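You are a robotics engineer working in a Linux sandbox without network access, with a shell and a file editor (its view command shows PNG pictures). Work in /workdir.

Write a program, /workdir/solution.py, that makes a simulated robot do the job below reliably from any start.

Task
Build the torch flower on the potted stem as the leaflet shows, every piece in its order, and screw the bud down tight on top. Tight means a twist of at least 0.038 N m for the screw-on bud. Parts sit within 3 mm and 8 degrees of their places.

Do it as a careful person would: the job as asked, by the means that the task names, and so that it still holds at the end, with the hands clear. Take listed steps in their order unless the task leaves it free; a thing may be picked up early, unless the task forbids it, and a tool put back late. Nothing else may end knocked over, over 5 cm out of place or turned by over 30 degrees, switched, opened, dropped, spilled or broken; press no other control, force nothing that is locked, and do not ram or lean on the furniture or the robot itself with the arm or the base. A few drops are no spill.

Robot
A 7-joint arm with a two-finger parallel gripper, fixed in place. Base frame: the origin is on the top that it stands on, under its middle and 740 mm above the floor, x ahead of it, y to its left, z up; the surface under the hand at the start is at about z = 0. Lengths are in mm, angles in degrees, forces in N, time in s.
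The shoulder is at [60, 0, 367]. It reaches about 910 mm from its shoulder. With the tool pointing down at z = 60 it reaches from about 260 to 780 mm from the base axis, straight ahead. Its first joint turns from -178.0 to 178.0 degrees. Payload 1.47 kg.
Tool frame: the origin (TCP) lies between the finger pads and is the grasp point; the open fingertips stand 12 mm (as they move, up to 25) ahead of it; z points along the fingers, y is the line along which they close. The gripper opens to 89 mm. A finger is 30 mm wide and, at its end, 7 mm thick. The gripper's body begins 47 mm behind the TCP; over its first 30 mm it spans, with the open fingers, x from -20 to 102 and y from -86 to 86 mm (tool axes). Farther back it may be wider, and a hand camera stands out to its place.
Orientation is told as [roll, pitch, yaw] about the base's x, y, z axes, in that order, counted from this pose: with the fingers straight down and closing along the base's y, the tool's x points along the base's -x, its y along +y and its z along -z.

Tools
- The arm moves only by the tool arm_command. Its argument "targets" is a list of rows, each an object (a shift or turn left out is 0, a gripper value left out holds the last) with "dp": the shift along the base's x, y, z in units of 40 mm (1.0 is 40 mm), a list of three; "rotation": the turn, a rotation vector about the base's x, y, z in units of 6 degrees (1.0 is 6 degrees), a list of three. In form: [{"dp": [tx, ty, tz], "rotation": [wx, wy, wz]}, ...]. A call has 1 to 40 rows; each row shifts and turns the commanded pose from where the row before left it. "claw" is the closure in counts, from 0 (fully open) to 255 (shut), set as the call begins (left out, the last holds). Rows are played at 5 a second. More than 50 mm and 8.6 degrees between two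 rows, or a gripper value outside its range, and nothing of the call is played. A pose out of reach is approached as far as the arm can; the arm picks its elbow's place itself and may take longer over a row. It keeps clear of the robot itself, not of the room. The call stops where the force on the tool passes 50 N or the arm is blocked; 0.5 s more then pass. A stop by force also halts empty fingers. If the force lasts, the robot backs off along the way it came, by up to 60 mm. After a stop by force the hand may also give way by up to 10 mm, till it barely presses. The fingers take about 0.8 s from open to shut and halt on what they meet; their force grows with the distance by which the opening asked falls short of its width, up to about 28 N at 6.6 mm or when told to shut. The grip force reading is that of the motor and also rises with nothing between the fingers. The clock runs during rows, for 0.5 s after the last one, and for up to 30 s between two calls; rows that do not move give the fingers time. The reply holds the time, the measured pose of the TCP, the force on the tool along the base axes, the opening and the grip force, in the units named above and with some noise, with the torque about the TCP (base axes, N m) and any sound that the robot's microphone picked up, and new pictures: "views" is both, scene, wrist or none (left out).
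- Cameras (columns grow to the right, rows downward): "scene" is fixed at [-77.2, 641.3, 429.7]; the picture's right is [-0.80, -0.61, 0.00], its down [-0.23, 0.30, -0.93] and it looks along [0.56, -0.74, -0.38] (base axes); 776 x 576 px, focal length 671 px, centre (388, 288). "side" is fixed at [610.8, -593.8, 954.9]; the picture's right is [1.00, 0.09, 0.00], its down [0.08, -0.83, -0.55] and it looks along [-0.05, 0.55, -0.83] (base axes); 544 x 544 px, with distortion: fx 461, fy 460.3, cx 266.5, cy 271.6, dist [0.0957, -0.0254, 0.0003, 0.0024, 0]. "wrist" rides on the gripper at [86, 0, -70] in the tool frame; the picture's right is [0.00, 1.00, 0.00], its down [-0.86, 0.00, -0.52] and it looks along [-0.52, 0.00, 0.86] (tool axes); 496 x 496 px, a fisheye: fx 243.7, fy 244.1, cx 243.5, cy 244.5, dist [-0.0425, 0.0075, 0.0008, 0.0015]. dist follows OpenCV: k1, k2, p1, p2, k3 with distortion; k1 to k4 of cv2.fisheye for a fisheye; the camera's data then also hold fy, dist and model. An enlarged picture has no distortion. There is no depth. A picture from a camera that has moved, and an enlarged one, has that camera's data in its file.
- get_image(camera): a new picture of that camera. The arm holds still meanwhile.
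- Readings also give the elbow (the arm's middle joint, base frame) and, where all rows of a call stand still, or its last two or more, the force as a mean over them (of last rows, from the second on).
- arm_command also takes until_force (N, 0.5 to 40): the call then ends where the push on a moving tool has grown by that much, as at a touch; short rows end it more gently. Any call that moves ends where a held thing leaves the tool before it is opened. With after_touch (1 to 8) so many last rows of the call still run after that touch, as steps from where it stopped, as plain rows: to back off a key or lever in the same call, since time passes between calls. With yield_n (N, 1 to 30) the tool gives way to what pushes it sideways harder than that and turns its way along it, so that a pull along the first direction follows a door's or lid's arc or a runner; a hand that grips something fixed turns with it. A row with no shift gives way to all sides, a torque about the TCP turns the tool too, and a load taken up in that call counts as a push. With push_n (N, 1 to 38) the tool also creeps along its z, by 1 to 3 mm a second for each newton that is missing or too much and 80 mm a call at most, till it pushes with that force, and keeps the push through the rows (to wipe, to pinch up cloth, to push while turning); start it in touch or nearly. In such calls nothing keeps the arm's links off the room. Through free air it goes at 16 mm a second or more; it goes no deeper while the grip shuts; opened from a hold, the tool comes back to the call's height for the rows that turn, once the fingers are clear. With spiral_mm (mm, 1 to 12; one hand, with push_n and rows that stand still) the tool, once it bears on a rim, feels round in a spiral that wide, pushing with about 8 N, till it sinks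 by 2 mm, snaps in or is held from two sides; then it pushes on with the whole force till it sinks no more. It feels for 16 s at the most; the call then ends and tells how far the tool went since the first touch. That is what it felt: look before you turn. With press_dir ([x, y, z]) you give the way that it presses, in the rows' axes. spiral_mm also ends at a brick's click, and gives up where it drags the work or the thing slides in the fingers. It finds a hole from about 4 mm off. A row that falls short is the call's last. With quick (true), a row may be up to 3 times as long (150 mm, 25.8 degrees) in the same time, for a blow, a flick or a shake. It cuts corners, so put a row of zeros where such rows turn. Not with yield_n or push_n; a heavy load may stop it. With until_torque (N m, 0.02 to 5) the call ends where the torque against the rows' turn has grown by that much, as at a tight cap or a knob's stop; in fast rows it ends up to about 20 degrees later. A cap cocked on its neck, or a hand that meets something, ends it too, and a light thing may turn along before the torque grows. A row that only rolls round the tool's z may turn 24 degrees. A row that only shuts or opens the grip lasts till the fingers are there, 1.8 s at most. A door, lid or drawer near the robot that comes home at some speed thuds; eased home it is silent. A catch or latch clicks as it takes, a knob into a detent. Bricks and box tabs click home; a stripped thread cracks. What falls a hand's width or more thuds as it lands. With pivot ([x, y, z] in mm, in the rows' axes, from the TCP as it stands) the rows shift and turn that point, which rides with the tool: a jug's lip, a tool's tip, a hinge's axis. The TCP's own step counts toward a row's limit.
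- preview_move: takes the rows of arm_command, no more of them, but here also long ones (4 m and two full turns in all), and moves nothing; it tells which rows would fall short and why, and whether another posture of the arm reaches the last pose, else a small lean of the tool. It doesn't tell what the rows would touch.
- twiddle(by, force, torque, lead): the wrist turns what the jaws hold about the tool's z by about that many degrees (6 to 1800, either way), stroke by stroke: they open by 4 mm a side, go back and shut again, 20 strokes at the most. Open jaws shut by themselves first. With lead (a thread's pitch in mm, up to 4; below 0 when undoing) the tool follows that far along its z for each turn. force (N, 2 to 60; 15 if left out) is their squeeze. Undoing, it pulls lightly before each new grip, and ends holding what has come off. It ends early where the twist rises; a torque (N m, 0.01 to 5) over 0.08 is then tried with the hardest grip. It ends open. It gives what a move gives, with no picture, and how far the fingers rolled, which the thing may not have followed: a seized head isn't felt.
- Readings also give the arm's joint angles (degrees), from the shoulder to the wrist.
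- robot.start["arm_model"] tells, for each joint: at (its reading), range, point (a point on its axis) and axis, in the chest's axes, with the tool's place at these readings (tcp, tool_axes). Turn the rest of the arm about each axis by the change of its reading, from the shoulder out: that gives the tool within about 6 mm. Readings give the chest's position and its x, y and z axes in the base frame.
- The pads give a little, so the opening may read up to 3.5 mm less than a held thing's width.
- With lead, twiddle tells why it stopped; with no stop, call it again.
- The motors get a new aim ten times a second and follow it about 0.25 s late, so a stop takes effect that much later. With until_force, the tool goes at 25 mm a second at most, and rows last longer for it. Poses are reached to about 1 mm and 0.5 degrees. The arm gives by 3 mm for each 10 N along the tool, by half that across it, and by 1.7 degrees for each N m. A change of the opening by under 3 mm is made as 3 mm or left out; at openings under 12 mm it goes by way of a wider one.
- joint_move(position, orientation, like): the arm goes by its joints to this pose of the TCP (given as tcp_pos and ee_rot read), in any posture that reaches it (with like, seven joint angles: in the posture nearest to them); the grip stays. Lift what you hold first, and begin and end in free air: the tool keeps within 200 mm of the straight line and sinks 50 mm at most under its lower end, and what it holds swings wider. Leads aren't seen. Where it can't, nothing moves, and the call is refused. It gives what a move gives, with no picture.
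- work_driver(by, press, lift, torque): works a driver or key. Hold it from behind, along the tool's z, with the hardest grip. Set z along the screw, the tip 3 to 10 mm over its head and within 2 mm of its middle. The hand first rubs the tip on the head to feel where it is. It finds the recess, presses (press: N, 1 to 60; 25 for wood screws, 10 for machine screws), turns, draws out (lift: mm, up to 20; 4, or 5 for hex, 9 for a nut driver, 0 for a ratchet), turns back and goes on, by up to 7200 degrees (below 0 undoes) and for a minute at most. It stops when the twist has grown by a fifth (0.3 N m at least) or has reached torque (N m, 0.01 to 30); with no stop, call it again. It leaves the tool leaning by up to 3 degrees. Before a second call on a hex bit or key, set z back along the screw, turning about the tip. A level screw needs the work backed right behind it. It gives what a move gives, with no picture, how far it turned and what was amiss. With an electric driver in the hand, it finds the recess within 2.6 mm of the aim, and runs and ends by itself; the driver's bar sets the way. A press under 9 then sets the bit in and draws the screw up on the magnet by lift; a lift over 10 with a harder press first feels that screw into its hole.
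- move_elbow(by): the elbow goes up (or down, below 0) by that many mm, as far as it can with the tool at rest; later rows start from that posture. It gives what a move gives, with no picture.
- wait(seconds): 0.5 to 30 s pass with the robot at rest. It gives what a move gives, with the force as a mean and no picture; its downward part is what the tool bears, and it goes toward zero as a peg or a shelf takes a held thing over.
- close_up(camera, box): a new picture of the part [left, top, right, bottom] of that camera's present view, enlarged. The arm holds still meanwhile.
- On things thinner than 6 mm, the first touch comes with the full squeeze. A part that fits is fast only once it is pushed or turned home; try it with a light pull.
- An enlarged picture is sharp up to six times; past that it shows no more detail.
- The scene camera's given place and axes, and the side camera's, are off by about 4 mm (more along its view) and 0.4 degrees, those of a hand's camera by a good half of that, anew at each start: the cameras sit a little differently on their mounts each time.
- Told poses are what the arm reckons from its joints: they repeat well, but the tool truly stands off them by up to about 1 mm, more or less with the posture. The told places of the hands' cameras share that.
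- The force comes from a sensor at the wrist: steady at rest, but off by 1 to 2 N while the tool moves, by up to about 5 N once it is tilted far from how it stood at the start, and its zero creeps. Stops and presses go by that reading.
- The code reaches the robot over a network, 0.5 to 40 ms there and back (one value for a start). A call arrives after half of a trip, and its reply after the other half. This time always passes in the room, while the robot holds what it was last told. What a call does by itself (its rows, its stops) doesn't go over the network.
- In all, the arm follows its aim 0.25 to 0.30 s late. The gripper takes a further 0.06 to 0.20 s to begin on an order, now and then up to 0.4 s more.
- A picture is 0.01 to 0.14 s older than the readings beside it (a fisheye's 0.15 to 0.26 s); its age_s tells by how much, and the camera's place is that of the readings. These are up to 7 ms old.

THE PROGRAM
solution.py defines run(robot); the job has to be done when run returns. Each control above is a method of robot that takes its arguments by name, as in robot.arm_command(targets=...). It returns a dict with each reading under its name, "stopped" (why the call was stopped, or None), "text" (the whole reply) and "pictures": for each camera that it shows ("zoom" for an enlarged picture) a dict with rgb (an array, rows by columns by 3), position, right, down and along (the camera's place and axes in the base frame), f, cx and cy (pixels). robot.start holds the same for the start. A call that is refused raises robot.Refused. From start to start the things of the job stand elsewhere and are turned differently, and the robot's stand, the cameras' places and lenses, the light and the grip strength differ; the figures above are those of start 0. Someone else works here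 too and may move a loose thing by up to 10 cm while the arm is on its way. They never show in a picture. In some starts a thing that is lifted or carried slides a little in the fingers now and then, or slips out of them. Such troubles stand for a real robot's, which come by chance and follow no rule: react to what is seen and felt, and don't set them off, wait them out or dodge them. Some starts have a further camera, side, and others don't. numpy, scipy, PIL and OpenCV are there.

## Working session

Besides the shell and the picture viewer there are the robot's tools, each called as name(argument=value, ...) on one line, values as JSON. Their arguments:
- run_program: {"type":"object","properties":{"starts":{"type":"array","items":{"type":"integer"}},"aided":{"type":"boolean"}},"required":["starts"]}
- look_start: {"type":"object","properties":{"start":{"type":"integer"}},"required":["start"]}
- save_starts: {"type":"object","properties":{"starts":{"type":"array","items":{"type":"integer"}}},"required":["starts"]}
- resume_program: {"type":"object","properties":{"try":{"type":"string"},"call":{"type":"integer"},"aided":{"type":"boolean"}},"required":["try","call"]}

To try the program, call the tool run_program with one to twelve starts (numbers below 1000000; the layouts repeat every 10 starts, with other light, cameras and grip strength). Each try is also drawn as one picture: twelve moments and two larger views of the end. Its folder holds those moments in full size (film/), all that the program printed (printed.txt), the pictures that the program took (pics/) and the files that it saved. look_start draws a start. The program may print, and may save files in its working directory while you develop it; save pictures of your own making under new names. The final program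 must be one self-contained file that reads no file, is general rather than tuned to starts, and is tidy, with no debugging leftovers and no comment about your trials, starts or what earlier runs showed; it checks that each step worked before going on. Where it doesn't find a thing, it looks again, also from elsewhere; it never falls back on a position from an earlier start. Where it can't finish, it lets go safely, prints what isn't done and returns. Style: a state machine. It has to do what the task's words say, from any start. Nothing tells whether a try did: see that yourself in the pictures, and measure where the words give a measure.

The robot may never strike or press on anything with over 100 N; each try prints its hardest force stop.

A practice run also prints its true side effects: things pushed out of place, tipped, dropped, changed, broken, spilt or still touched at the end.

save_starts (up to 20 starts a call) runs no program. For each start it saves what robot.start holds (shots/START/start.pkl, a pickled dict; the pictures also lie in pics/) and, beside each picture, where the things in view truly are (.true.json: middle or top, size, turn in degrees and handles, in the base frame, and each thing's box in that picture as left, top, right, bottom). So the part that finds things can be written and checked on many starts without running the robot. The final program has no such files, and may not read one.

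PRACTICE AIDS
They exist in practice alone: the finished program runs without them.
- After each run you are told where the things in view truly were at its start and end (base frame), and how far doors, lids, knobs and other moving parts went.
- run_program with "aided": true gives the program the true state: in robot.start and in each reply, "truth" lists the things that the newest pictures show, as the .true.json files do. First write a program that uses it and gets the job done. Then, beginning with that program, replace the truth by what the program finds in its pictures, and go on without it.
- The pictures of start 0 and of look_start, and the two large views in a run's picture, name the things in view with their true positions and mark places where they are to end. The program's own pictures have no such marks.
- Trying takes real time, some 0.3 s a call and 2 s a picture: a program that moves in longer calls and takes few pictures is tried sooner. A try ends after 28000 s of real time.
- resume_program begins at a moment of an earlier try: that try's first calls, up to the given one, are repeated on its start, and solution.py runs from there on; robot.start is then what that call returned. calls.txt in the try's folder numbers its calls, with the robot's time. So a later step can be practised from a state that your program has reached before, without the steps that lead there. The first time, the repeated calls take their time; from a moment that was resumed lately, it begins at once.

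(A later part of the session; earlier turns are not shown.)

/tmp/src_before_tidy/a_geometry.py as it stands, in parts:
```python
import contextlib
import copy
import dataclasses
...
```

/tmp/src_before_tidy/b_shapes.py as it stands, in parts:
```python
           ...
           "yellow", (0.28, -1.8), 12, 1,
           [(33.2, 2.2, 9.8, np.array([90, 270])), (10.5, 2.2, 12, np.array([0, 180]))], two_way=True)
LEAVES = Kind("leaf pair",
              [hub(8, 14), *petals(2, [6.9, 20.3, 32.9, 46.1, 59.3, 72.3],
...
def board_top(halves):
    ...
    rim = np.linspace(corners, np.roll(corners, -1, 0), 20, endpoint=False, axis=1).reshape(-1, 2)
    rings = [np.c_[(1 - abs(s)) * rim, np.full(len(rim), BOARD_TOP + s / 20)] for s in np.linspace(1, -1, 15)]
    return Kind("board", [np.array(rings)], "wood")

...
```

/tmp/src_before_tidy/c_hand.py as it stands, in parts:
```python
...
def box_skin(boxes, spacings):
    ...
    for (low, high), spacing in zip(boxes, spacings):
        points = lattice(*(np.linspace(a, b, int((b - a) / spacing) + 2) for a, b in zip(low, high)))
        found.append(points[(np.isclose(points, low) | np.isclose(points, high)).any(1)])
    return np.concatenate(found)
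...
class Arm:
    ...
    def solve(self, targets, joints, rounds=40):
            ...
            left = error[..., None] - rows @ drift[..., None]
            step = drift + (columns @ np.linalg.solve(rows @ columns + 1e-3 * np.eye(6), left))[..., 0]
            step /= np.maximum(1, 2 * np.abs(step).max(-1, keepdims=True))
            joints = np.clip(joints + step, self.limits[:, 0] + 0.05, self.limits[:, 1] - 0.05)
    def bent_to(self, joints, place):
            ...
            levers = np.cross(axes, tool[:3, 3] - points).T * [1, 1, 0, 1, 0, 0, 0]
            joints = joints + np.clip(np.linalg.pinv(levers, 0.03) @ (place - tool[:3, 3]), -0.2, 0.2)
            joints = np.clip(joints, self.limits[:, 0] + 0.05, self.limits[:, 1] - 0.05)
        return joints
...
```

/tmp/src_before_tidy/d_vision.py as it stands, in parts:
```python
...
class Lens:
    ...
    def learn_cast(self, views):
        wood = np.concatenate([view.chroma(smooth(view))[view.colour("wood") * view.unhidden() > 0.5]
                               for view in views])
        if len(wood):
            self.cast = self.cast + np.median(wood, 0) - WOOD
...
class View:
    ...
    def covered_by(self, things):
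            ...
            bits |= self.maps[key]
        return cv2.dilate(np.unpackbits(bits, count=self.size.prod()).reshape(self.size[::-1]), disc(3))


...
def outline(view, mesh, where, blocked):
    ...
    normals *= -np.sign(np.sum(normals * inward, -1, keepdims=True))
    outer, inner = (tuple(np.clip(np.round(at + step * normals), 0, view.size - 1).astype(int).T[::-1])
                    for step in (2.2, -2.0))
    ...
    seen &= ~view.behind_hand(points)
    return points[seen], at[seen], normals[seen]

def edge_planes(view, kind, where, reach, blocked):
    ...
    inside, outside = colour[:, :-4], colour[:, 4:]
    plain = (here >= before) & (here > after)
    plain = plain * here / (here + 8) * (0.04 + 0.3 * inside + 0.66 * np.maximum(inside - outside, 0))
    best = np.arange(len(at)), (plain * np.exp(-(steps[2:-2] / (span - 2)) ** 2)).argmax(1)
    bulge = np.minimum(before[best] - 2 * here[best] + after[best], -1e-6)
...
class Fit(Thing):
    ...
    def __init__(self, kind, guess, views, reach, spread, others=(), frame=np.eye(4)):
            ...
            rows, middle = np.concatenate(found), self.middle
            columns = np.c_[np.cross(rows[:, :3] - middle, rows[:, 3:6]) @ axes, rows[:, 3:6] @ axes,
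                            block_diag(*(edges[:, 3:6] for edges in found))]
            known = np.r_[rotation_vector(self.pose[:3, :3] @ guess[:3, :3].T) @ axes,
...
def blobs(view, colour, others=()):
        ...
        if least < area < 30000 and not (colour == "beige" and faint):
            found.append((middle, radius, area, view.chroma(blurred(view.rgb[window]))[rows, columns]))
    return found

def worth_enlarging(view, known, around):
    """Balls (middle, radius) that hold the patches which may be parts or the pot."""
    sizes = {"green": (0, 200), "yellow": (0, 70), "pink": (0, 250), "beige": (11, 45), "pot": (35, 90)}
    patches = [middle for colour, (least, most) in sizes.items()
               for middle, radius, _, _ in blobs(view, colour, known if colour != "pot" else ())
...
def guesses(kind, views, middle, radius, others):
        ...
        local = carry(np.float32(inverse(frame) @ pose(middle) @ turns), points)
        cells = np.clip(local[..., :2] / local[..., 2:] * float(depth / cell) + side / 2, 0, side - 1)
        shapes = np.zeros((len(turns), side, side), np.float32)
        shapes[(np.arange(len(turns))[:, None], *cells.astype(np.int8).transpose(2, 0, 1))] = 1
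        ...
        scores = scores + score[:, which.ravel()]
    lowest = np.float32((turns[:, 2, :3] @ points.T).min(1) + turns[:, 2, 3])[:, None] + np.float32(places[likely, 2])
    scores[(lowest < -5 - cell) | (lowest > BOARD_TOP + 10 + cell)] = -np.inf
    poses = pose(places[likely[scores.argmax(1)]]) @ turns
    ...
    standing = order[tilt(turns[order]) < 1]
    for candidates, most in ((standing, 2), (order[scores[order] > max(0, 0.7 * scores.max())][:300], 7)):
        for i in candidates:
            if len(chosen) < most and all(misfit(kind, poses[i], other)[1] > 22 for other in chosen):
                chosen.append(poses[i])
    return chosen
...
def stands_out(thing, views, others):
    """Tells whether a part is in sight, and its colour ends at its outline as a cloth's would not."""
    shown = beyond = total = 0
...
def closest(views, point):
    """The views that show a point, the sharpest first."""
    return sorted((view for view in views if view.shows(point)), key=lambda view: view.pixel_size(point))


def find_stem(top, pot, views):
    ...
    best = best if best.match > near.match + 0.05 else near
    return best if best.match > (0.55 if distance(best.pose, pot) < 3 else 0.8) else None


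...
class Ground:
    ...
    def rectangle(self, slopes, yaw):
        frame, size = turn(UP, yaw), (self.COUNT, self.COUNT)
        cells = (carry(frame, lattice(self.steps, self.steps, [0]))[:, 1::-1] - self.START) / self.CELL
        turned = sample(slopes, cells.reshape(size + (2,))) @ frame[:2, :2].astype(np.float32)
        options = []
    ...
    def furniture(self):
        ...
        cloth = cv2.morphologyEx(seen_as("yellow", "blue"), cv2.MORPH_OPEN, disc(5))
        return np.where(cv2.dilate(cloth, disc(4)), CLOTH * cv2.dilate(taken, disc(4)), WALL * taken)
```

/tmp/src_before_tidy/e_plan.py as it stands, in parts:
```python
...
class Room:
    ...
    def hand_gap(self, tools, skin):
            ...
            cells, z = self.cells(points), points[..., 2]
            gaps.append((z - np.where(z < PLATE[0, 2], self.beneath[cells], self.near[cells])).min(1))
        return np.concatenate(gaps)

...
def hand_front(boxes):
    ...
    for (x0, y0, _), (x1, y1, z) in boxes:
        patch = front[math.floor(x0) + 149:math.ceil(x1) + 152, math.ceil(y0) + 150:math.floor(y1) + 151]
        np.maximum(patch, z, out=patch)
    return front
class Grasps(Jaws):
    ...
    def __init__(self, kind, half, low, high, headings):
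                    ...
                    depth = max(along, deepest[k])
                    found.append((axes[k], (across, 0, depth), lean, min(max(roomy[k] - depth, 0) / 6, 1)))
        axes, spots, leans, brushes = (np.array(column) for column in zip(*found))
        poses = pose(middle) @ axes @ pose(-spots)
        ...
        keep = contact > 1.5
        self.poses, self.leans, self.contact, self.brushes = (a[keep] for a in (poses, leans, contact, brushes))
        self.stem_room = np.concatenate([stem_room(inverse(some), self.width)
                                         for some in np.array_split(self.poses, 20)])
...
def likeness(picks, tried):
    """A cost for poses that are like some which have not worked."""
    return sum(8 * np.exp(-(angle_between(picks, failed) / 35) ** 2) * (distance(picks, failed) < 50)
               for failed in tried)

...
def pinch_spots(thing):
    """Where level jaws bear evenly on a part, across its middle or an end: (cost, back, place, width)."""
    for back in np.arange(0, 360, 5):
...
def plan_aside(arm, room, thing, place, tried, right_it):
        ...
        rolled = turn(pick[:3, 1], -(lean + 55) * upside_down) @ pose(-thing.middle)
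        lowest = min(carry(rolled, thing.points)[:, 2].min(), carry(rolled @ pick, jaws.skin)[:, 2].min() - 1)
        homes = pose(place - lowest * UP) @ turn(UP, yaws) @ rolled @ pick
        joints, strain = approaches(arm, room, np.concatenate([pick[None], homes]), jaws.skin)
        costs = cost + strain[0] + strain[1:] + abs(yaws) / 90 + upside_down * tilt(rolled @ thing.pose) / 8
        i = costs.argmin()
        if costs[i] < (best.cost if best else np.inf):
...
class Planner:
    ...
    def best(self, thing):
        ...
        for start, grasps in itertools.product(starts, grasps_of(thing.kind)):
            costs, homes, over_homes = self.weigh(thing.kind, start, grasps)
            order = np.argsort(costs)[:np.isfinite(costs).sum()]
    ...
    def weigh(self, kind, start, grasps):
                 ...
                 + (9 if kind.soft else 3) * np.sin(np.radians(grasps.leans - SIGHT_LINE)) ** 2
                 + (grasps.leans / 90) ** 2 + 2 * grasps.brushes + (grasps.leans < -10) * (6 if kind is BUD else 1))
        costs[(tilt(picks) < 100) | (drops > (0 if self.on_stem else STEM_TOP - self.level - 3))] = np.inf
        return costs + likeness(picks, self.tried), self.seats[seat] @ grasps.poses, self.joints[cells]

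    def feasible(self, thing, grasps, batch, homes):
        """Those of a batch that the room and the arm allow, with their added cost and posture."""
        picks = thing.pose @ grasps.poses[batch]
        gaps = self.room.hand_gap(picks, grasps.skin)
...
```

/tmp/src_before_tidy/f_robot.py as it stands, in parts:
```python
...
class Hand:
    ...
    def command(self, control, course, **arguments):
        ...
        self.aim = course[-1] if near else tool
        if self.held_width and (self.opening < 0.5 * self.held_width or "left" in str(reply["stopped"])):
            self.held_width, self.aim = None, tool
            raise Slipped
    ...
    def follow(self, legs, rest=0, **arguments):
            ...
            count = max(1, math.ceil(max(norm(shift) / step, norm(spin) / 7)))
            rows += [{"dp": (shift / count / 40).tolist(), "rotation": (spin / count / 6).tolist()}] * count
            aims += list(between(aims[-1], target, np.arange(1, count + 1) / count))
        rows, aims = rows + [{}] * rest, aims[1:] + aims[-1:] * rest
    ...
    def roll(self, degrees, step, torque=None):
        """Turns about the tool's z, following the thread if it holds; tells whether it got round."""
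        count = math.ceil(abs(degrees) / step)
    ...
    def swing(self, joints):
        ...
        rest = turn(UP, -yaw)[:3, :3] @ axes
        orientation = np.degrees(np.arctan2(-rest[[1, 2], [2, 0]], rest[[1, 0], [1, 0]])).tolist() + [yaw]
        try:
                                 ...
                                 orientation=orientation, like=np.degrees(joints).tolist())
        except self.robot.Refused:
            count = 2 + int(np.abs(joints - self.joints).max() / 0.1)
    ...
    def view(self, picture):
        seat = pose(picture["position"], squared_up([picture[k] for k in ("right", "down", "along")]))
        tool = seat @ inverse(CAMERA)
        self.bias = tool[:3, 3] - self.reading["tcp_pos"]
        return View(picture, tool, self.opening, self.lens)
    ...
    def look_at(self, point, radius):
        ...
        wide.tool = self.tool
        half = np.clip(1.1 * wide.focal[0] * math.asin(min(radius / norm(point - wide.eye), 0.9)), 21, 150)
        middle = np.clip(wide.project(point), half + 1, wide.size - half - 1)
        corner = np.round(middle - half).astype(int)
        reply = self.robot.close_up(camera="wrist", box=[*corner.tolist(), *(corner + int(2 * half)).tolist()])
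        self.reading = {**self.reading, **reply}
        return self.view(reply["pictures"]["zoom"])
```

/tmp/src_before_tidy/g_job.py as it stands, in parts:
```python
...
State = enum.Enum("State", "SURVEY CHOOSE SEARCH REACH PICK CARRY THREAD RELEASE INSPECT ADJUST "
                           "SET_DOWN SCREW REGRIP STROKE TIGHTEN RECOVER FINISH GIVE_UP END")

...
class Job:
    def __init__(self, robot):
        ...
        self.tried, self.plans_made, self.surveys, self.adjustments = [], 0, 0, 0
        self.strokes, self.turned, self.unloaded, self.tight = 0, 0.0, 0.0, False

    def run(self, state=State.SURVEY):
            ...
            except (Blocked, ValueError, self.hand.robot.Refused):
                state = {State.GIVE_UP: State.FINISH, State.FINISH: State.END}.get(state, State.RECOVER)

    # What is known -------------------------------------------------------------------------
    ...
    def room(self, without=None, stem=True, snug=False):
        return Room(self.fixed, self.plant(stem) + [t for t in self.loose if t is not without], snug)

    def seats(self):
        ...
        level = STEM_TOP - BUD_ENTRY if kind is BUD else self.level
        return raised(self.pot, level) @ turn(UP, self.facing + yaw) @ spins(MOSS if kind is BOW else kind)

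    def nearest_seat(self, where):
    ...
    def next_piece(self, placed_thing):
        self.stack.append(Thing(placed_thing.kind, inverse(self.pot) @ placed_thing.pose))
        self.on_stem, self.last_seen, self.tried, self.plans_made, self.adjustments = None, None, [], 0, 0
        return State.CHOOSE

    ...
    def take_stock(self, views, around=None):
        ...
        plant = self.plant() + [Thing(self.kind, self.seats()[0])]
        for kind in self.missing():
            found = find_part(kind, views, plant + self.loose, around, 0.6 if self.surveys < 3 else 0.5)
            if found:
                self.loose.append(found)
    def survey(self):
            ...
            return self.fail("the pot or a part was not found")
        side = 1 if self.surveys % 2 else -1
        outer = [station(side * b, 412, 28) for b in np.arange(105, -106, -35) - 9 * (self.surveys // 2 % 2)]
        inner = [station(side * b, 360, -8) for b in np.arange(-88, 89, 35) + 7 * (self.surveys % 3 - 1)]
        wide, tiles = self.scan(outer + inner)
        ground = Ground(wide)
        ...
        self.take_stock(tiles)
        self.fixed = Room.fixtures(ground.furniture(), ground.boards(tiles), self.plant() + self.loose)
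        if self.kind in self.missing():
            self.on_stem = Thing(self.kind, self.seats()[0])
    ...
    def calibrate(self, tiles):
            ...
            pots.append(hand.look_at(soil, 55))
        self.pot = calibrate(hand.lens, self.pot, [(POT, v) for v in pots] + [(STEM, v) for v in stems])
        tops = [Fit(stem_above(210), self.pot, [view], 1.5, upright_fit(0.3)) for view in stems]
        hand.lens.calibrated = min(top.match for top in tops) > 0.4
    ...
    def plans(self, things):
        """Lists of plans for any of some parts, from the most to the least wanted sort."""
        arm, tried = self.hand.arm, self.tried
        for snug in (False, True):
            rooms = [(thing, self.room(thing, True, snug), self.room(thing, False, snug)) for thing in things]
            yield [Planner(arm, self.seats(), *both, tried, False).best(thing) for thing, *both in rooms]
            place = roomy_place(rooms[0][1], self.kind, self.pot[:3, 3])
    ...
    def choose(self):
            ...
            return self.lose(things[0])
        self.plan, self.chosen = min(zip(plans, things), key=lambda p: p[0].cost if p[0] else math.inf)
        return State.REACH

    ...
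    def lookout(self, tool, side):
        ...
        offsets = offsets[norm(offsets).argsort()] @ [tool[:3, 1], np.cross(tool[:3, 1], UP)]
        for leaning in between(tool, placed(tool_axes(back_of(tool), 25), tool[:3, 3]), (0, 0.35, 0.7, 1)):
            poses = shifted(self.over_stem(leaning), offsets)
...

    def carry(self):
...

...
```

```bash
cd /workdir && cat > /tmp/e.py <<'EOF'
exec(open('/workdir/dev/ed.py').read())
sub('src/b_shapes.py',
('''np.array([0, 180]))], two_way=True)''', '''np.array([0, 180]))],
           two_way=True)'''),
('''BOARD_TOP + s / 20)] for s in''', '''BOARD_TOP + s / 20)]
             for s in'''))
sub('src/c_hand.py',
('''        points = lattice(*(np.linspace(a, b, int((b - a) / spacing) + 2) for a, b in zip(low, high)))
''', '''        points = lattice(*map(np.linspace, low, high, ((high - low) / spacing).astype(int) + 2))
'''),
('''            step = drift + (columns @ np.linalg.solve(rows @ columns + 1e-3 * np.eye(6), left))[..., 0]
''', '''            pull = np.linalg.solve(rows @ columns + 1e-3 * np.eye(6), left)
            step = drift + (columns @ pull)[..., 0]
'''),
('''            joints = joints + np.clip(np.linalg.pinv(levers, 0.03) @ (place - tool[:3, 3]), -0.2, 0.2)
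            joints = np.clip(joints, self''', '''            step = np.clip(np.linalg.pinv(levers, 0.03) @ (place - tool[:3, 3]), -0.2, 0.2)
            joints = np.clip(joints + step, self'''))
sub('src/d_vision.py',
('''        wood = np.concatenate([view.chroma(smooth(view))[view.colour("wood") * view.unhidden() > 0.5]
                               for view in views])
''', '''        wood = np.concatenate([v.chroma(smooth(v))[v.colour("wood") * v.unhidden() > 0.5]
                               for v in views])
'''),
('''        return cv2.dilate(np.unpackbits(bits, count=self.size.prod()).reshape(self.size[::-1]), disc(3))
''', '''        mask = np.unpackbits(bits, count=self.size.prod()).reshape(self.size[::-1])
        return cv2.dilate(mask, disc(3))
'''),
(('    outer, inner = (tuple(', '    return points[seen]'), '''    sides = [np.clip(np.round(at + step * normals), 0, view.size - 1) for step in (2.2, -2.0)]
    outer, inner = (tuple(side.astype(int).T[::-1]) for side in sides)
    seen = ((at > 4) & (at < view.size - 5)).all(1) & (mask[inner] > mask[outer])
    seen &= (blocked[outer] == 0) & ~view.behind_hand(points)
'''),
(('    plain = (here >= before)', '    best = np.arange(len(at))'), '''    suits = 0.04 + 0.3 * inside + 0.66 * np.maximum(inside - outside, 0)
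    plain = ((here >= before) & (here > after)) * here / (here + 8) * suits
'''),
('''            columns = np.c_[np.cross(rows[:, :3] - middle, rows[:, 3:6]) @ axes, rows[:, 3:6] @ axes,
                            block_diag(''', '''            columns = np.c_[np.cross(rows[:, :3] - middle, rows[:, 3:6]) @ axes,
                            rows[:, 3:6] @ axes, block_diag('''),
('''            found.append((middle, radius, area, view.chroma(blurred(view.rgb[window]))[rows, columns]))
''', '''            chroma = view.chroma(blurred(view.rgb[window]))[rows, columns]
            found.append((middle, radius, area, chroma))
'''),
('''"beige": (11, 45), "pot": (35, 90)}''', '''"beige": (11, 45),
             "pot": (35, 90)}'''),
('''        cells = np.clip(local[..., :2] / local[..., 2:] * float(depth / cell) + side / 2, 0, side - 1)
''', '''        cells = local[..., :2] / local[..., 2:] * float(depth / cell) + side / 2
        cells = np.clip(cells, 0, side - 1)
'''),
('''    lowest = np.float32((turns[:, 2, :3] @ points.T).min(1) + turns[:, 2, 3])[:, None] + np.float32(places[likely, 2])
''', '''    bottoms = np.float32((turns[:, 2, :3] @ points.T).min(1) + turns[:, 2, 3])
    lowest = bottoms[:, None] + np.float32(places[likely, 2])
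'''),
(('    for candidates, most in ((standing, 2)', '                chosen.append'), '''    good = order[scores[order] > max(0, 0.7 * scores.max())][:300]
    for candidates, most in ((standing, 2), (good, 7)):
        for i in candidates:
            if len(chosen) < most and all(misfit(kind, poses[i], p)[1] > 22 for p in chosen):
'''),
('''Tells whether a part is in sight, and its colour ends at its outline as a cloth's would not.''',
 '''Tells whether a part is in sight and, unlike a cloth's, its colour ends at its outline.'''),
('''    return sorted((view for view in views if view.shows(point)), key=lambda view: view.pixel_size(point))
''', '''    showing = [view for view in views if view.shows(point)]
    return sorted(showing, key=lambda view: view.pixel_size(point))
'''),
('''        cells = (carry(frame, lattice(self.steps, self.steps, [0]))[:, 1::-1] - self.START) / self.CELL
''', '''        places = carry(frame, lattice(self.steps, self.steps, [0]))
        cells = (places[:, 1::-1] - self.START) / self.CELL
'''),
('''        return np.where(cv2.dilate(cloth, disc(4)), CLOTH * cv2.dilate(taken, disc(4)), WALL * taken)
''', '''        cloth = cv2.dilate(cloth, disc(4))
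        return np.where(cloth, CLOTH * cv2.dilate(taken, disc(4)), WALL * taken)
'''))
sub('src/e_plan.py',
('''            gaps.append((z - np.where(z < PLATE[0, 2], self.beneath[cells], self.near[cells])).min(1))
''', '''            under = np.where(z < PLATE[0, 2], self.beneath[cells], self.near[cells])
            gaps.append((z - under).min(1))
'''),
('''math.ceil(x1) + 152, math.ceil(y0)''', '''math.ceil(x1) + 152,
                      math.ceil(y0)'''),
('''                    found.append((axes[k], (across, 0, depth), lean, min(max(roomy[k] - depth, 0) / 6, 1)))
''', '''                    brush = min(max(roomy[k] - depth, 0) / 6, 1)
                    found.append((axes[k], (across, 0, depth), lean, brush))
'''),
('''        self.poses, self.leans, self.contact, self.brushes = (a[keep] for a in (poses, leans, contact, brushes))
''', '''        self.poses, self.leans = poses[keep], leans[keep]
        self.contact, self.brushes = contact[keep], brushes[keep]
'''),
('''    return sum(8 * np.exp(-(angle_between(picks, failed) / 35) ** 2) * (distance(picks, failed) < 50)
               for failed in tried)''', '''    return sum(8 * np.exp(-(angle_between(picks, old) / 35) ** 2) * (distance(picks, old) < 50)
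               for old in tried)'''),
('''Where level jaws bear evenly on a part, across its middle or an end: (cost, back, place, width).''',
 '''Where level jaws bear evenly on a part's middle or end: (cost, back, place, width).'''),
('''[:, 2].min(), carry(rolled @ pick''', '''[:, 2].min(),
                     carry(rolled @ pick'''),
('''        costs = cost + strain[0] + strain[1:] + abs(yaws) / 90 + upside_down * tilt(rolled @ thing.pose) / 8
''', '''        costs = (cost + strain[0] + strain[1:] + abs(yaws) / 90
                 + upside_down * tilt(rolled @ thing.pose) / 8)
'''),
(('            costs, homes, over_homes = self.weigh(', '        return best\n'), '''            part = Thing(thing.kind, start)
            costs, homes, over_homes = self.weigh(thing.kind, start, grasps)
            order = np.argsort(costs)[:np.isfinite(costs).sum()]
            for batch in np.array_split(order, 1 + len(order) // 1000):
                if not len(batch) or (best and costs[batch[0]] + 0.5 > best.cost):
                    break
                for i, more, joints in self.feasible(part, grasps, batch, homes):
                    if not best or costs[i] + more < best.cost:
                        best = Plan(costs[i] + more, part, grasps, start @ grasps.poses[i], joints,
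                                    homes[i], over_homes[i])
'''),
(('                 + (grasps.leans / 90) ** 2 + 2 * grasps.brushes', '    def feasible'), '''                 + (grasps.leans / 90) ** 2 + 2 * grasps.brushes
                 + (grasps.leans < -10) * (6 if kind is BUD else 1) + likeness(picks, self.tried))
        longest_drop = 0 if self.on_stem else STEM_TOP - self.level - 3
        costs[(tilt(picks) < 100) | (drops > longest_drop)] = np.inf
        return costs, self.seats[seat] @ grasps.poses, self.joints[cells]

'''))
sub('src/f_robot.py',
('''        if self.held_width and (self.opening < 0.5 * self.held_width or "left" in str(reply["stopped"])):
''', '''        gone = "left" in str(reply["stopped"])
        if self.held_width and (gone or self.opening < 0.5 * self.held_width):
'''),
('''            rows += [{"dp": (shift / count / 40).tolist(), "rotation": (spin / count / 6).tolist()}] * count
''', '''            row = {"dp": (shift / count / 40).tolist(), "rotation": (spin / count / 6).tolist()}
            rows += [row] * count
'''),
('''Turns about the tool's z, following the thread if it holds; tells whether it got round.''',
 '''Turns about the tool's z, down the thread if it holds; tells whether it got round.'''),
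(('        orientation = np.degrees(np.arctan2(', '        except self.robot.Refused'), '''        roll_pitch = np.degrees(np.arctan2(-rest[[1, 2], [2, 0]], rest[[1, 0], [1, 0]]))
        try:
            there = self.command("joint_move", [target], like=np.degrees(joints).tolist(),
                                 position=(target[:3, 3] - self.bias).tolist(),
                                 orientation=roll_pitch.tolist() + [yaw])
'''),
('''        seat = pose(picture["position"], squared_up([picture[k] for k in ("right", "down", "along")]))
        tool = seat @ inverse(CAMERA)
''', '''        axes = squared_up([picture[key] for key in ("right", "down", "along")])
        tool = pose(picture["position"], axes) @ inverse(CAMERA)
'''),
('''        half = np.clip(1.1 * wide.focal[0] * math.asin(min(radius / norm(point - wide.eye), 0.9)), 21, 150)
''', '''        angle = math.asin(min(radius / norm(point - wide.eye), 0.9))
        half = np.clip(1.1 * wide.focal[0] * angle, 21, 150)
'''),
('''        reply = self.robot.close_up(camera="wrist", box=[*corner.tolist(), *(corner + int(2 * half)).tolist()])
''', '''        box = np.r_[corner, corner + int(2 * half)].tolist()
        reply = self.robot.close_up(camera="wrist", box=box)
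'''))
sub('src/g_job.py',
('''                state = {State.GIVE_UP: State.FINISH, State.FINISH: State.END}.get(state, State.RECOVER)
''', '''                onward = {State.GIVE_UP: State.FINISH, State.FINISH: State.END}
                state = onward.get(state, State.RECOVER)
'''),
('''        return Room(self.fixed, self.plant(stem) + [t for t in self.loose if t is not without], snug)
''', '''        loose = [thing for thing in self.loose if thing is not without]
        return Room(self.fixed, self.plant(stem) + loose, snug)
'''),
('''        return raised(self.pot, level) @ turn(UP, self.facing + yaw) @ spins(MOSS if kind is BOW else kind)
''', '''        seat = raised(self.pot, level) @ turn(UP, self.facing + yaw)
        return seat @ spins(MOSS if kind is BOW else kind)
'''),
('''        self.on_stem, self.last_seen, self.tried, self.plans_made, self.adjustments = None, None, [], 0, 0
''', '''        self.on_stem = self.last_seen = None
        self.tried, self.plans_made, self.adjustments = [], 0, 0
'''),
('''        for kind in self.missing():
            found = find_part(kind, views, plant + self.loose, around, 0.6 if self.surveys < 3 else 0.5)
''', '''        enough = 0.6 if self.surveys < 3 else 0.5
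        for kind in self.missing():
            found = find_part(kind, views, plant + self.loose, around, enough)
'''),
(('        side = 1 if self.surveys % 2 else -1', '        wide, tiles = self.scan(outer'), '''        side, out_by = 1 if self.surveys % 2 else -1, 9 * (self.surveys // 2 % 2)
        in_by = 7 * (self.surveys % 3 - 1)
        outer = [station(side * (bearing - out_by), 412, 28) for bearing in range(105, -106, -35)]
        inner = [station(side * (bearing + in_by), 360, -8) for bearing in range(-88, 89, 35)]
'''),
('''ground.boards(tiles), self.plant() + self.loose)''', '''ground.boards(tiles),
                                   self.plant() + self.loose)'''),
('''        self.pot = calibrate(hand.lens, self.pot, [(POT, v) for v in pots] + [(STEM, v) for v in stems])
''', '''        sightings = [(POT, view) for view in pots] + [(STEM, view) for view in stems]
        self.pot = calibrate(hand.lens, self.pot, sightings)
'''),
('''        arm, tried = self.hand.arm, self.tried
''', '''        arm, seats, tried = self.hand.arm, self.seats(), self.tried
'''),
('''            rooms = [(thing, self.room(thing, True, snug), self.room(thing, False, snug)) for thing in things]
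            yield [Planner(arm, self.seats(), *both''', '''            rooms = [(t, self.room(t, True, snug), self.room(t, False, snug)) for t in things]
            yield [Planner(arm, seats, *both'''),
('''        self.plan, self.chosen = min(zip(plans, things), key=lambda p: p[0].cost if p[0] else math.inf)
''', '''        best = np.argmin([plan.cost if plan else math.inf for plan in plans])
        self.plan, self.chosen = plans[best], things[best]
'''),
('''        for leaning in between(tool, placed(tool_axes(back_of(tool), 25), tool[:3, 3]), (0, 0.35, 0.7, 1)):
''', '''        plain = placed(tool_axes(back_of(tool), 25), tool[:3, 3])
        for leaning in between(tool, plain, (0, 0.35, 0.7, 1)):
'''),
('''        return aloft(tool, np.concatenate([self.plan.jaws.skin, carry(self.held, self.kind.points)]))
''', '''        load = carry(self.held, self.kind.points)
        return aloft(tool, np.concatenate([self.plan.jaws.skin, load]))
'''),
(('        period = 360 / kind.folds if kind.folds else 1', '            best = max(best or fit'), '''        half = 180 / kind.folds if kind.folds else 0.5
        yaws = sorted(np.arange(-half, half, 12) + half % 12, key=abs) if kind.folds else [0]
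        best = None
        for rise, yaw in itertools.product((0, 7), yaws):
            fit = Fit(kind, raised(seat, rise) @ turn(UP, yaw), views, 4, (3, 3, 12, 0.8, 0.8, 3))
'''),
('''        turned = axis @ turn(UP, np.linspace(0, error, 2 + int(abs(error) / 3))) @ inverse(axis) @ hand.aim
''', '''        angles = np.linspace(0, error, 2 + int(abs(error) / 3))
        turned = axis @ turn(UP, angles) @ inverse(axis) @ hand.aim
'''),
('''        if self.see_bud([hand.look_at(self.on_stem.middle, 42)]) is None or hand.feel([(grip, 5)], 3):
            return State.INSPECT
        return State.REGRIP
''', '''        if self.see_bud([hand.look_at(self.on_stem.middle, 42)]) is None:
            return State.INSPECT
        return State.INSPECT if hand.feel([(grip, 5)], 3) else State.REGRIP
'''),
('''After a move that did not get through: lets go of what is held, and goes on from there.''',
 '''After a move that did not get through: lets go of what is held, and goes on.'''))
sub('src/g_job.py', ('''        half = 180 / kind.folds if kind.folds else 0.5
        yaws = sorted(np.arange(-half, half, 12) + half % 12, key=abs) if kind.folds else [0]
''', '''        most = 12 * (15 // kind.folds) if kind.folds else 0
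        yaws = sorted(range(-most, most + 1, 12), key=abs)
'''))
EOF
python /tmp/e.py && bash dev/mk.sh && awk 'length>100{print FILENAME":"FNR": "$0}' src/*.py; python - <<'EOF'
import numpy as np
for f in (1,2,5,6,7):
    h=180/f; m=12*(15//f); print(f,sorted(np.round(np.arange(-h,h,12)+h%12).astype(int).tolist()), m)
EOF
grep -n "    def fixtures" -B2 -A3 src/e_plan.py | head -3; grep -c "" solution.py
```

```text
1 [-180, -168, -156, -144, -132, -120, -108, -96, -84, -72, -60, -48, -36, -24, -12, 0, 12, 24, 36, 48, 60, 72, 84, 96, 108, 120, 132, 144, 156, 168] 180
2 [-84, -72, -60, -48, -36, -24, -12, 0, 12, 24, 36, 48, 60, 72, 84] 84
5 [-36, -24, -12, 0, 12, 24] 36
6 [-24, -12, 0, 12, 24] 24
7 [-24, -12, 0, 12, 24] 24
43-
44-    @classmethod
45:    def fixtures(cls, furniture, boards, things):
2242
```

```bash
cd /workdir && cat > /tmp/e.py <<'EOF'
exec(open('/workdir/dev/ed.py').read())
sub('src/a_geometry.py', ('import contextlib\n', '''"""Builds the torch flower on the potted stem and screws the bud down on top.

The hand camera finds the pot and the parts by fitting their shapes to its pictures.  Each piece
is gripped, measured in the hand, felt onto the stem and checked there before the next is taken.
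The job itself is the state machine at the end of the file.
"""

import contextlib
'''))
sub('src/g_job.py',
('self.unloaded, self.tight = 0, 0.0, 0.0, False', 'self.unloaded, self.tightened = 0, 0.0, 0.0, None'),
('''            return State.FINISH if self.tight and found.pose[2, 3] < self.level + 3 else State.SCREW
''', '''            down = found.pose[2, 3] < self.level + 3
            return State.DONE if down and self.tightened else State.SCREW
'''),
('self.tight, self.strokes = False, self.strokes + 1', 'self.tightened, self.strokes = None, self.strokes + 1'),
('                self.tight = True\n', '                self.tightened = np.mean(twists[-2:])\n'),
('''    def finish(self):
''', '''    def done(self):
        print(f"The flower is built; the bud was tightened with {self.tightened:.3f} N m.")
        return State.FINISH

    def finish(self):
'''),
('RECOVER FINISH GIVE_UP END', 'RECOVER GIVE_UP DONE FINISH END'))
EOF
python /tmp/e.py && bash dev/mk.sh dev/dbg.py && awk 'length>100{print FILENAME":"FNR": "$0}' src/*.py; grep -n "\.tight\b" src/*.py dev/dbg.py; python dev/t34.py 042_start100:13 042_start102:1 2>&1 | tail -5; python dev/t55.py 042_start101:0 2>&1 | tail -2; head -c 600 runs/042_start100/calls.txt
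```

```text
  ASIDE 4.470463285639574 57.18877464593126 [455.7, 22.2, 26.6] [608.6, 151.4, 28.2]
042_start100 State.REACH 4s 25
CHOOSE 1 ribbon bow real 7s
  plan cost 10.0 lean 38 wtilt 38 contact 6.6 drop 51 brush 0.0 width 21.0 pick [6.8, 308.9, 48.1]
042_start102 State.REACH 1s 38
          ~~~~~~~~~~~~~~~~~~~~~~~~~~~~~~~~~~~~~~~~~~~~~~~~~~~~~~~~~~~~~~~~~~~~~^^^
IndexError: list index out of range
1 1.6 s arm_command
2 3.7 s joint_move
3 5.8 s joint_move
4 6.9 s arm_command
5 6.9 s get_image
6 7.1 s close_up
7 7.1 s close_up
8 7.1 s close_up
9 8.8 s joint_move
10 9.9 s arm_command
11 9.9 s get_image
12 10.1 s close_up
13 10.1 s close_up
14 10.2 s close_up
15 10.2 s close_up
16 10.2 s close_up
17 11.7 s joint_move
18 12.8 s arm_command
19 12.8 s get_image
20 13.1 s close_up
21 13.1 s close_up
22 13.1 s close_up
23 13.1 s close_up
24 13.1 s close_up
25 14.8 s joint_move
26 15.9 s arm_command
27 15.9 s get_image
28 16.2 s close_up
29 16.2 s close_up
30 16.2 s close_up
31 16.2 s close_up
32
```

```bash
cd /workdir && grep -A1 "^CHOOSE 13" runs/042_start100/log.txt | head -2; grep -A1 "^CHOOSE 1 " runs/042_start102/log.txt | head -2; python dev/t55.py 035_start85:0 2>&1 | tail -1 | cut -c1-200
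```

```text
CHOOSE 13 screw-on bud real 512s
  ASIDE 4.470463285639574 57.18877464593126 [455.7, 22.2, 26.6] [608.6, 151.4, 28.2]
CHOOSE 1 ribbon bow real 140s
  plan cost 10.0 lean 38 wtilt 38 contact 6.6 drop 51 brush 0.0 width 21.0 pick [6.8, 308.9, 48.1]
035_start85:0 True [0.6, 0.9] 2s [('pot', 0.96, 6), ('pot', 0.04, 1272), ('pot', 0.08, 552), ('pot', 0.04, 765)]
```

run_program(starts=[104,105,106,107])

```text
start 104: the program ran to its end; ended at 1124 s after 822 calls; force stops 0; side effects: none; picture: runs/043_start104/film.png
truly, at the start (base frame, mm): weighted stem pot middle [393.0, 348.0, 118.0], turned 89.0 degrees; moss disc middle [46.0, 238.0, 23.0], turned 0.0 degrees; ribbon bow middle [209.0, 182.0, 15.0], turned 61.0 degrees; leaf pair middle [129.0, 497.0, 11.0], turned -147.0 degrees; stem sleeve middle [256.0, 472.0, 8.0], turned 85.0 degrees; leaf pair middle [-30.0, 438.0, 11.0], turned 108.0 degrees; stem sleeve middle [210.0, 316.0, 26.0], turned -58.0 degrees; calyx middle [128.0, 308.0, 24.0], turned 0.0 degrees; large whorl middle [726.0, 418.0, 26.0], turned 0.0 degrees; medium whorl middle [536.0, 424.0, 26.0], turned 91.0 degrees; small whorl middle [735.0, 285.0, 29.0], turned 0.0 degrees; wide petal cup middle [642.0, 319.0, 35.0], turned -179.0 degrees; medium petal cup middle [582.0, 240.0, 35.0], turned 25.0 degrees; narrow petal cup middle [670.0, 166.0, 17.0], turned 175.0 degrees; screw-on bud middle [253.0, 284.0, 13.0], turned 51.0 degrees; greenery board middle [105.0, 338.0, 13.0], turned 0.0 degrees
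truly, at the end (base frame, mm): weighted stem pot middle [398.0, 352.0, 118.0], turned 77.0 degrees; moss disc middle [398.0, 352.0, 46.0], turned -86.0 degrees; ribbon bow middle [396.0, 352.0, 57.0], turned 100.0 degrees; leaf pair middle [398.0, 352.0, 71.0], turned -80.0 degrees; stem sleeve middle [398.0, 351.0, 85.0], turned 16.0 degrees; leaf pair middle [398.0, 353.0, 101.0], turned -168.0 degrees; stem sleeve middle [398.0, 352.0, 114.0], turned 147.0 degrees; calyx middle [397.0, 350.0, 128.0], turned -118.0 degrees; large whorl middle [399.0, 349.0, 142.0], turned -78.0 degrees; medium whorl middle [398.0, 355.0, 157.0], turned 102.0 degrees; small whorl middle [398.0, 353.0, 176.0], turned 34.0 degrees; wide petal cup middle [398.0, 352.0, 196.0], turned -178.0 degrees; medium petal cup middle [398.0, 352.0, 212.0], turned 145.0 degrees; narrow petal cup middle [397.0, 353.0, 227.0], turned 123.0 degrees; screw-on bud middle [398.0, 352.0, 254.0], turned 120.0 degrees; greenery board middle [105.0, 338.0, 13.0], turned 0.0 degrees
The flower is built; the bud was tightened with 0.070 N m.
0:survey choose reach pick carry thread release inspect; 3:choose reach pick carry thread release inspect adjust release inspect; 12:choose reach pick carry thread release inspect adjust release inspect; 13:choose reach pick carry thread release inspect screw regrip stroke regrip stroke regrip stroke regrip stroke regrip stroke regrip stroke regrip stroke regrip stroke regrip stroke regrip stroke regrip tighten regrip tighten regrip tighten inspect done finish

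start 105: the program ran to its end; ended at 1173 s after 897 calls; force stops 0; side effects: none; picture: runs/043_start105/film.png
truly, at the start (base frame, mm): weighted stem pot middle [421.0, 270.0, 118.0], turned 21.0 degrees; moss disc middle [80.0, 236.0, 23.0], turned -4.0 degrees; ribbon bow middle [75.0, 314.0, 24.0], turned -4.0 degrees; leaf pair middle [137.0, 448.0, 26.0], turned -11.0 degrees; stem sleeve middle [-25.0, 421.0, 8.0], turned 116.0 degrees; leaf pair middle [237.0, 174.0, 12.0], turned -3.0 degrees; stem sleeve middle [275.0, 325.0, 8.0], turned 107.0 degrees; calyx middle [169.0, 368.0, 24.0], turned -32.0 degrees; large whorl middle [726.0, 418.0, 26.0], turned 0.0 degrees; medium whorl middle [586.0, 423.0, 26.0], turned 0.0 degrees; small whorl middle [735.0, 285.0, 29.0], turned 0.0 degrees; wide petal cup middle [570.0, 272.0, 35.0], turned -70.0 degrees; medium petal cup middle [583.0, 150.0, 17.0], turned -173.0 degrees; narrow petal cup middle [770.0, 204.0, 35.0], turned 67.0 degrees; screw-on bud middle [273.0, 516.0, 12.0], turned -107.0 degrees; whorl board middle [655.0, 335.0, 13.0], turned 0.0 degrees
truly, at the end (base frame, mm): weighted stem pot middle [421.0, 270.0, 118.0], turned 20.0 degrees; moss disc middle [421.0, 270.0, 46.0], turned -40.0 degrees; ribbon bow middle [421.0, 272.0, 57.0], turned -20.0 degrees; leaf pair middle [420.0, 269.0, 71.0], turned 158.0 degrees; stem sleeve middle [420.0, 270.0, 85.0], turned 73.0 degrees; leaf pair middle [420.0, 270.0, 101.0], turned -107.0 degrees; stem sleeve middle [420.0, 270.0, 114.0], turned 134.0 degrees; calyx middle [420.0, 268.0, 128.0], turned -91.0 degrees; large whorl middle [420.0, 268.0, 142.0], turned -91.0 degrees; medium whorl middle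 [423.0, 272.0, 157.0], turned 33.0 degrees; small whorl middle [421.0, 271.0, 176.0], turned 33.0 degrees; wide petal cup middle [421.0, 271.0, 196.0], turned -61.0 degrees; medium petal cup middle [421.0, 271.0, 212.0], turned -158.0 degrees; narrow petal cup middle [420.0, 270.0, 227.0], turned -142.0 degrees; screw-on bud middle [421.0, 270.0, 254.0], turned 77.0 degrees; greenery board middle [146.0, 331.0, 13.0], turned -4.0 degrees
The flower is built; the bud was tightened with 0.170 N m.
0:survey choose reach pick carry thread release inspect; 8:choose reach pick carry thread release inspect adjust release inspect; 10:choose reach search choose reach pick carry thread release inspect; 12:choose reach pick carry thread release inspect adjust release inspect; 13:choose reach pick carry thread release inspect screw regrip stroke regrip stroke regrip stroke regrip stroke regrip stroke regrip stroke regrip stroke regrip stroke regrip stroke regrip stroke regrip tighten regrip tighten inspect done finish

start 106: the program ran to its end; ended at 1163 s after 851 calls; force stops 0; side effects: none; picture: runs/043_start106/film.png
truly, at the start (base frame, mm): weighted stem pot middle [346.0, -337.0, 118.0], turned -69.0 degrees; moss disc middle [177.0, -43.0, 23.0], turned -81.0 degrees; ribbon bow middle [196.0, -241.0, 15.0], turned -107.0 degrees; leaf pair middle [393.0, 53.0, 26.0], turned 87.0 degrees; stem sleeve middle [299.0, -129.0, 26.0], turned 13.0 degrees; leaf pair middle [338.0, -144.0, 27.0], turned 101.0 degrees; stem sleeve middle [437.0, -258.0, 8.0], turned 32.0 degrees; calyx middle [314.0, 18.0, 24.0], turned -49.0 degrees; large whorl middle [418.0, -726.0, 26.0], turned -90.0 degrees; medium whorl middle [423.0, -585.0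, 26.0], turned -90.0 degrees; small whorl middle [290.0, -765.0, 29.0], turned -106.0 degrees; wide petal cup middle [310.0, -625.0, 35.0], turned -90.0 degrees; medium petal cup middle [245.0, -560.0, 35.0], turned -90.0 degrees; narrow petal cup middle [153.0, -710.0, 17.0], turned 130.0 degrees; screw-on bud middle [263.0, -250.0, 12.0], turned 46.0 degrees; greenery board middle [285.0, -86.0, 13.0], turned -81.0 degrees
truly, at the end (base frame, mm): weighted stem pot middle [352.0, -340.0, 118.0], turned -83.0 degrees; moss disc middle [352.0, -340.0, 46.0], turned -126.0 degrees; ribbon bow middle [351.0, -342.0, 57.0], turned 144.0 degrees; leaf pair middle [352.0, -340.0, 71.0], turned 144.0 degrees; stem sleeve middle [352.0, -340.0, 114.0], turned 98.0 degrees; leaf pair middle [352.0, -340.0, 101.0], turned 53.0 degrees; stem sleeve middle [352.0, -340.0, 85.0], turned -163.0 degrees; calyx middle [354.0, -340.0, 128.0], turned 0.0 degrees; large whorl middle [355.0, -338.0, 142.0], turned 22.0 degrees; medium whorl middle [350.0, -338.0, 157.0], turned 151.0 degrees; small whorl middle [352.0, -341.0, 176.0], turned 140.0 degrees; wide petal cup middle [353.0, -340.0, 196.0], turned 110.0 degrees; medium petal cup middle [352.0, -340.0, 212.0], turned -48.0 degrees; narrow petal cup middle [352.0, -339.0, 227.0], turned 99.0 degrees; screw-on bud middle [352.0, -340.0, 254.0], turned 174.0 degrees; greenery board middle [285.0, -86.0, 13.0], turned -81.0 degrees
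The flower is built; the bud was tightened with 0.068 N m.
0:survey choose reach pick carry thread release inspect; 1:choose reach search choose reach pick carry thread release inspect; 6:choose reach pick carry thread release inspect adjust release inspect; 13:choose reach pick set_down search choose reach pick carry thread release inspect screw regrip stroke regrip stroke regrip stroke regrip stroke regrip stroke regrip stroke regrip stroke regrip stroke regrip stroke regrip stroke regrip tighten regrip tighten regrip tighten inspect done finish

start 107: the program ran to its end; ended at 1134 s after 820 calls; force stops 0; side effects: none; picture: runs/043_start107/film.png
truly, at the start (base frame, mm): weighted stem pot middle [502.0, -104.0, 118.0], turned -128.0 degrees; moss disc middle [191.0, 83.0, 23.0], turned -29.0 degrees; ribbon bow middle [332.0, 288.0, 10.0], turned -29.0 degrees; leaf pair middle [309.0, 252.0, 26.0], turned -29.0 degrees; stem sleeve middle [198.0, 175.0, 26.0], turned -3.0 degrees; leaf pair middle [277.0, 195.0, 26.0], turned -29.0 degrees; stem sleeve middle [180.0, 206.0, 8.0], turned 131.0 degrees; calyx middle [339.0, -5.0, 24.0], turned 128.0 degrees; large whorl middle [804.0, -223.0, 26.0], turned -44.0 degrees; medium whorl middle [706.0, -123.0, 26.0], turned -44.0 degrees; small whorl middle [697.0, -378.0, 29.0], turned 32.0 degrees; wide petal cup middle [597.0, -166.0, 35.0], turned -40.0 degrees; medium petal cup middle [534.0, -262.0, 35.0], turned 171.0 degrees; narrow petal cup middle [593.0, -406.0, 17.0], turned -44.0 degrees; screw-on bud middle [455.0, 99.0, 12.0], turned -146.0 degrees; greenery board middle [292.0, 141.0, 13.0], turned -29.0 degrees
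truly, at the end (base frame, mm): weighted stem pot middle [503.0, -104.0, 118.0], turned -131.0 degrees; moss disc middle [503.0, -104.0, 46.0], turned -86.0 degrees; ribbon bow middle [503.0, -107.0, 57.0], turned 156.0 degrees; leaf pair middle [503.0, -105.0, 71.0], turned -24.0 degrees; stem sleeve middle [503.0, -105.0, 85.0], turned 64.0 degrees; leaf pair middle [503.0, -105.0, 101.0], turned 68.0 degrees; stem sleeve middle [503.0, -105.0, 114.0], turned 86.0 degrees; large whorl middle [500.0, -105.0, 142.0], turned -174.0 degrees; medium whorl middle [505.0, -105.0, 157.0], turned 5.0 degrees; small whorl middle [502.0, -105.0, 176.0], turned -87.0 degrees; wide petal cup middle [503.0, -105.0, 196.0], turned -2.0 degrees; medium petal cup middle [503.0, -105.0, 212.0], turned -99.0 degrees; narrow petal cup middle [502.0, -104.0, 227.0], turned -179.0 degrees; screw-on bud middle [503.0, -104.0, 254.0], turned -42.0 degrees; greenery board middle [292.0, 141.0, 13.0], turned -29.0 degrees; whorl board middle [695.0, -234.0, 13.0], turned -44.0 degrees
The flower is built; the bud was tightened with 0.075 N m.
0:survey choose reach pick carry thread release inspect; 5:choose reach search choose reach pick carry thread release inspect; 6:choose reach pick carry thread release inspect adjust release inspect; 10:choose reach pick carry thread release inspect adjust release inspect; 13:choose reach pick carry thread release inspect screw regrip stroke regrip stroke regrip stroke regrip stroke regrip stroke regrip stroke regrip stroke regrip stroke regrip stroke regrip stroke regrip tighten regrip tighten inspect done finish
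```

```bash
cd /workdir && python dev/chk.py "100 -80 -168 -118 -78 102 34 -178 145 123" "-20 158 -107 -91 -91 33 33 -61 -158 -142" "144 144 53 0 22 151 140 110 -48 99" "156 -24 68 156 -174 5 -87 -2 -99 -179"; python dev/lg.py 043_start107 "CHOOSE 6" "CHOOSE 7" | grep -v "     off" | cut -c1-150; grep STACK runs/043_start10[57]/log.txt | cut -c1-330
```

```text
[0, 2, -2, 0, 0, 0, 0, -1, -2] worst 2
[-2, 3, 1, 4, -1, -2, -2, -4, -2] worst 4
[0, -1, 0, 4, 4, 2, 4, 2, 2] worst 4
[0, 2, 0, 2, 1, 2, 0, -1, 0] worst 2

CHOOSE 6 calyx
  plan cost 15.8 lean 10 wtilt 10 contact 3.1 drop 39 brush 0.4 width 16 pick [335.9,-2.1,52.3] |REACH
  fit#230 calyx 1.00 moved [0.5,0.1,0.2] 0.4deg |PICK |CARRY
  fit#231 calyx 0.83 moved [0.2,-0.1,0.1] 0.9deg
  fit#247 stem 0.89 moved [-0.1,0.6,0.2] 0.0deg |THREAD
   c354 462s arm_c {14,uf3.5} [498.7,-109.6,260.2] F [0.2,-0.8,0.7] T -0.01 w 16.1 ! row 13: force
  fit#248 calyx 0.93 moved [-0.0,0.4,-0.3] 8.5deg |ADJUST
  fit#250 calyx 0.85 moved [0.4,0.0,-0.4] 1.1deg
  plan cost 13.4 lean 38 wtilt 38 contact 2.2 drop 0 brush 1.0 width 16 pick [507.7,-97.9,157.4] |RELEASE |INSPECT
  fit#281 calyx 0.93 moved [0.1,0.1,-0.4] 0.9deg
runs/043_start105/log.txt:STACK [('ribbon bow', 0.0), ('leaf pair', -1.0), ('leaf pair', 2.5), ('calyx', 0.1), ('large whorl', 0.6), ('medium whorl', 0.2), ('small whorl', -0.7), ('wide petal cup', -1.7), ('medium petal cup', -3.2), ('narrow petal cup', -0.8)]
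runs/043_start107/log.txt:STACK [('ribbon bow', 0.0), ('leaf pair', -0.9), ('leaf pair', 0.8), ('calyx', 0.4), ('large whorl', 0.8), ('medium whorl', -0.1), ('small whorl', 0.8), ('wide petal cup', -0.9), ('medium petal cup', -2.7), ('narrow petal cup', 0.2)]
```

```bash
cd /workdir && ls runs/043_start107/film | tail -5; ls runs/043_start107
```

```text
07_488s.png
08_671s.png
09_826s.png
10_968s.png
11_1134s.png
calls.txt
film
film.png
log.pkl
log.txt
pics
printed.txt
snaps.pkl
solution.py
```

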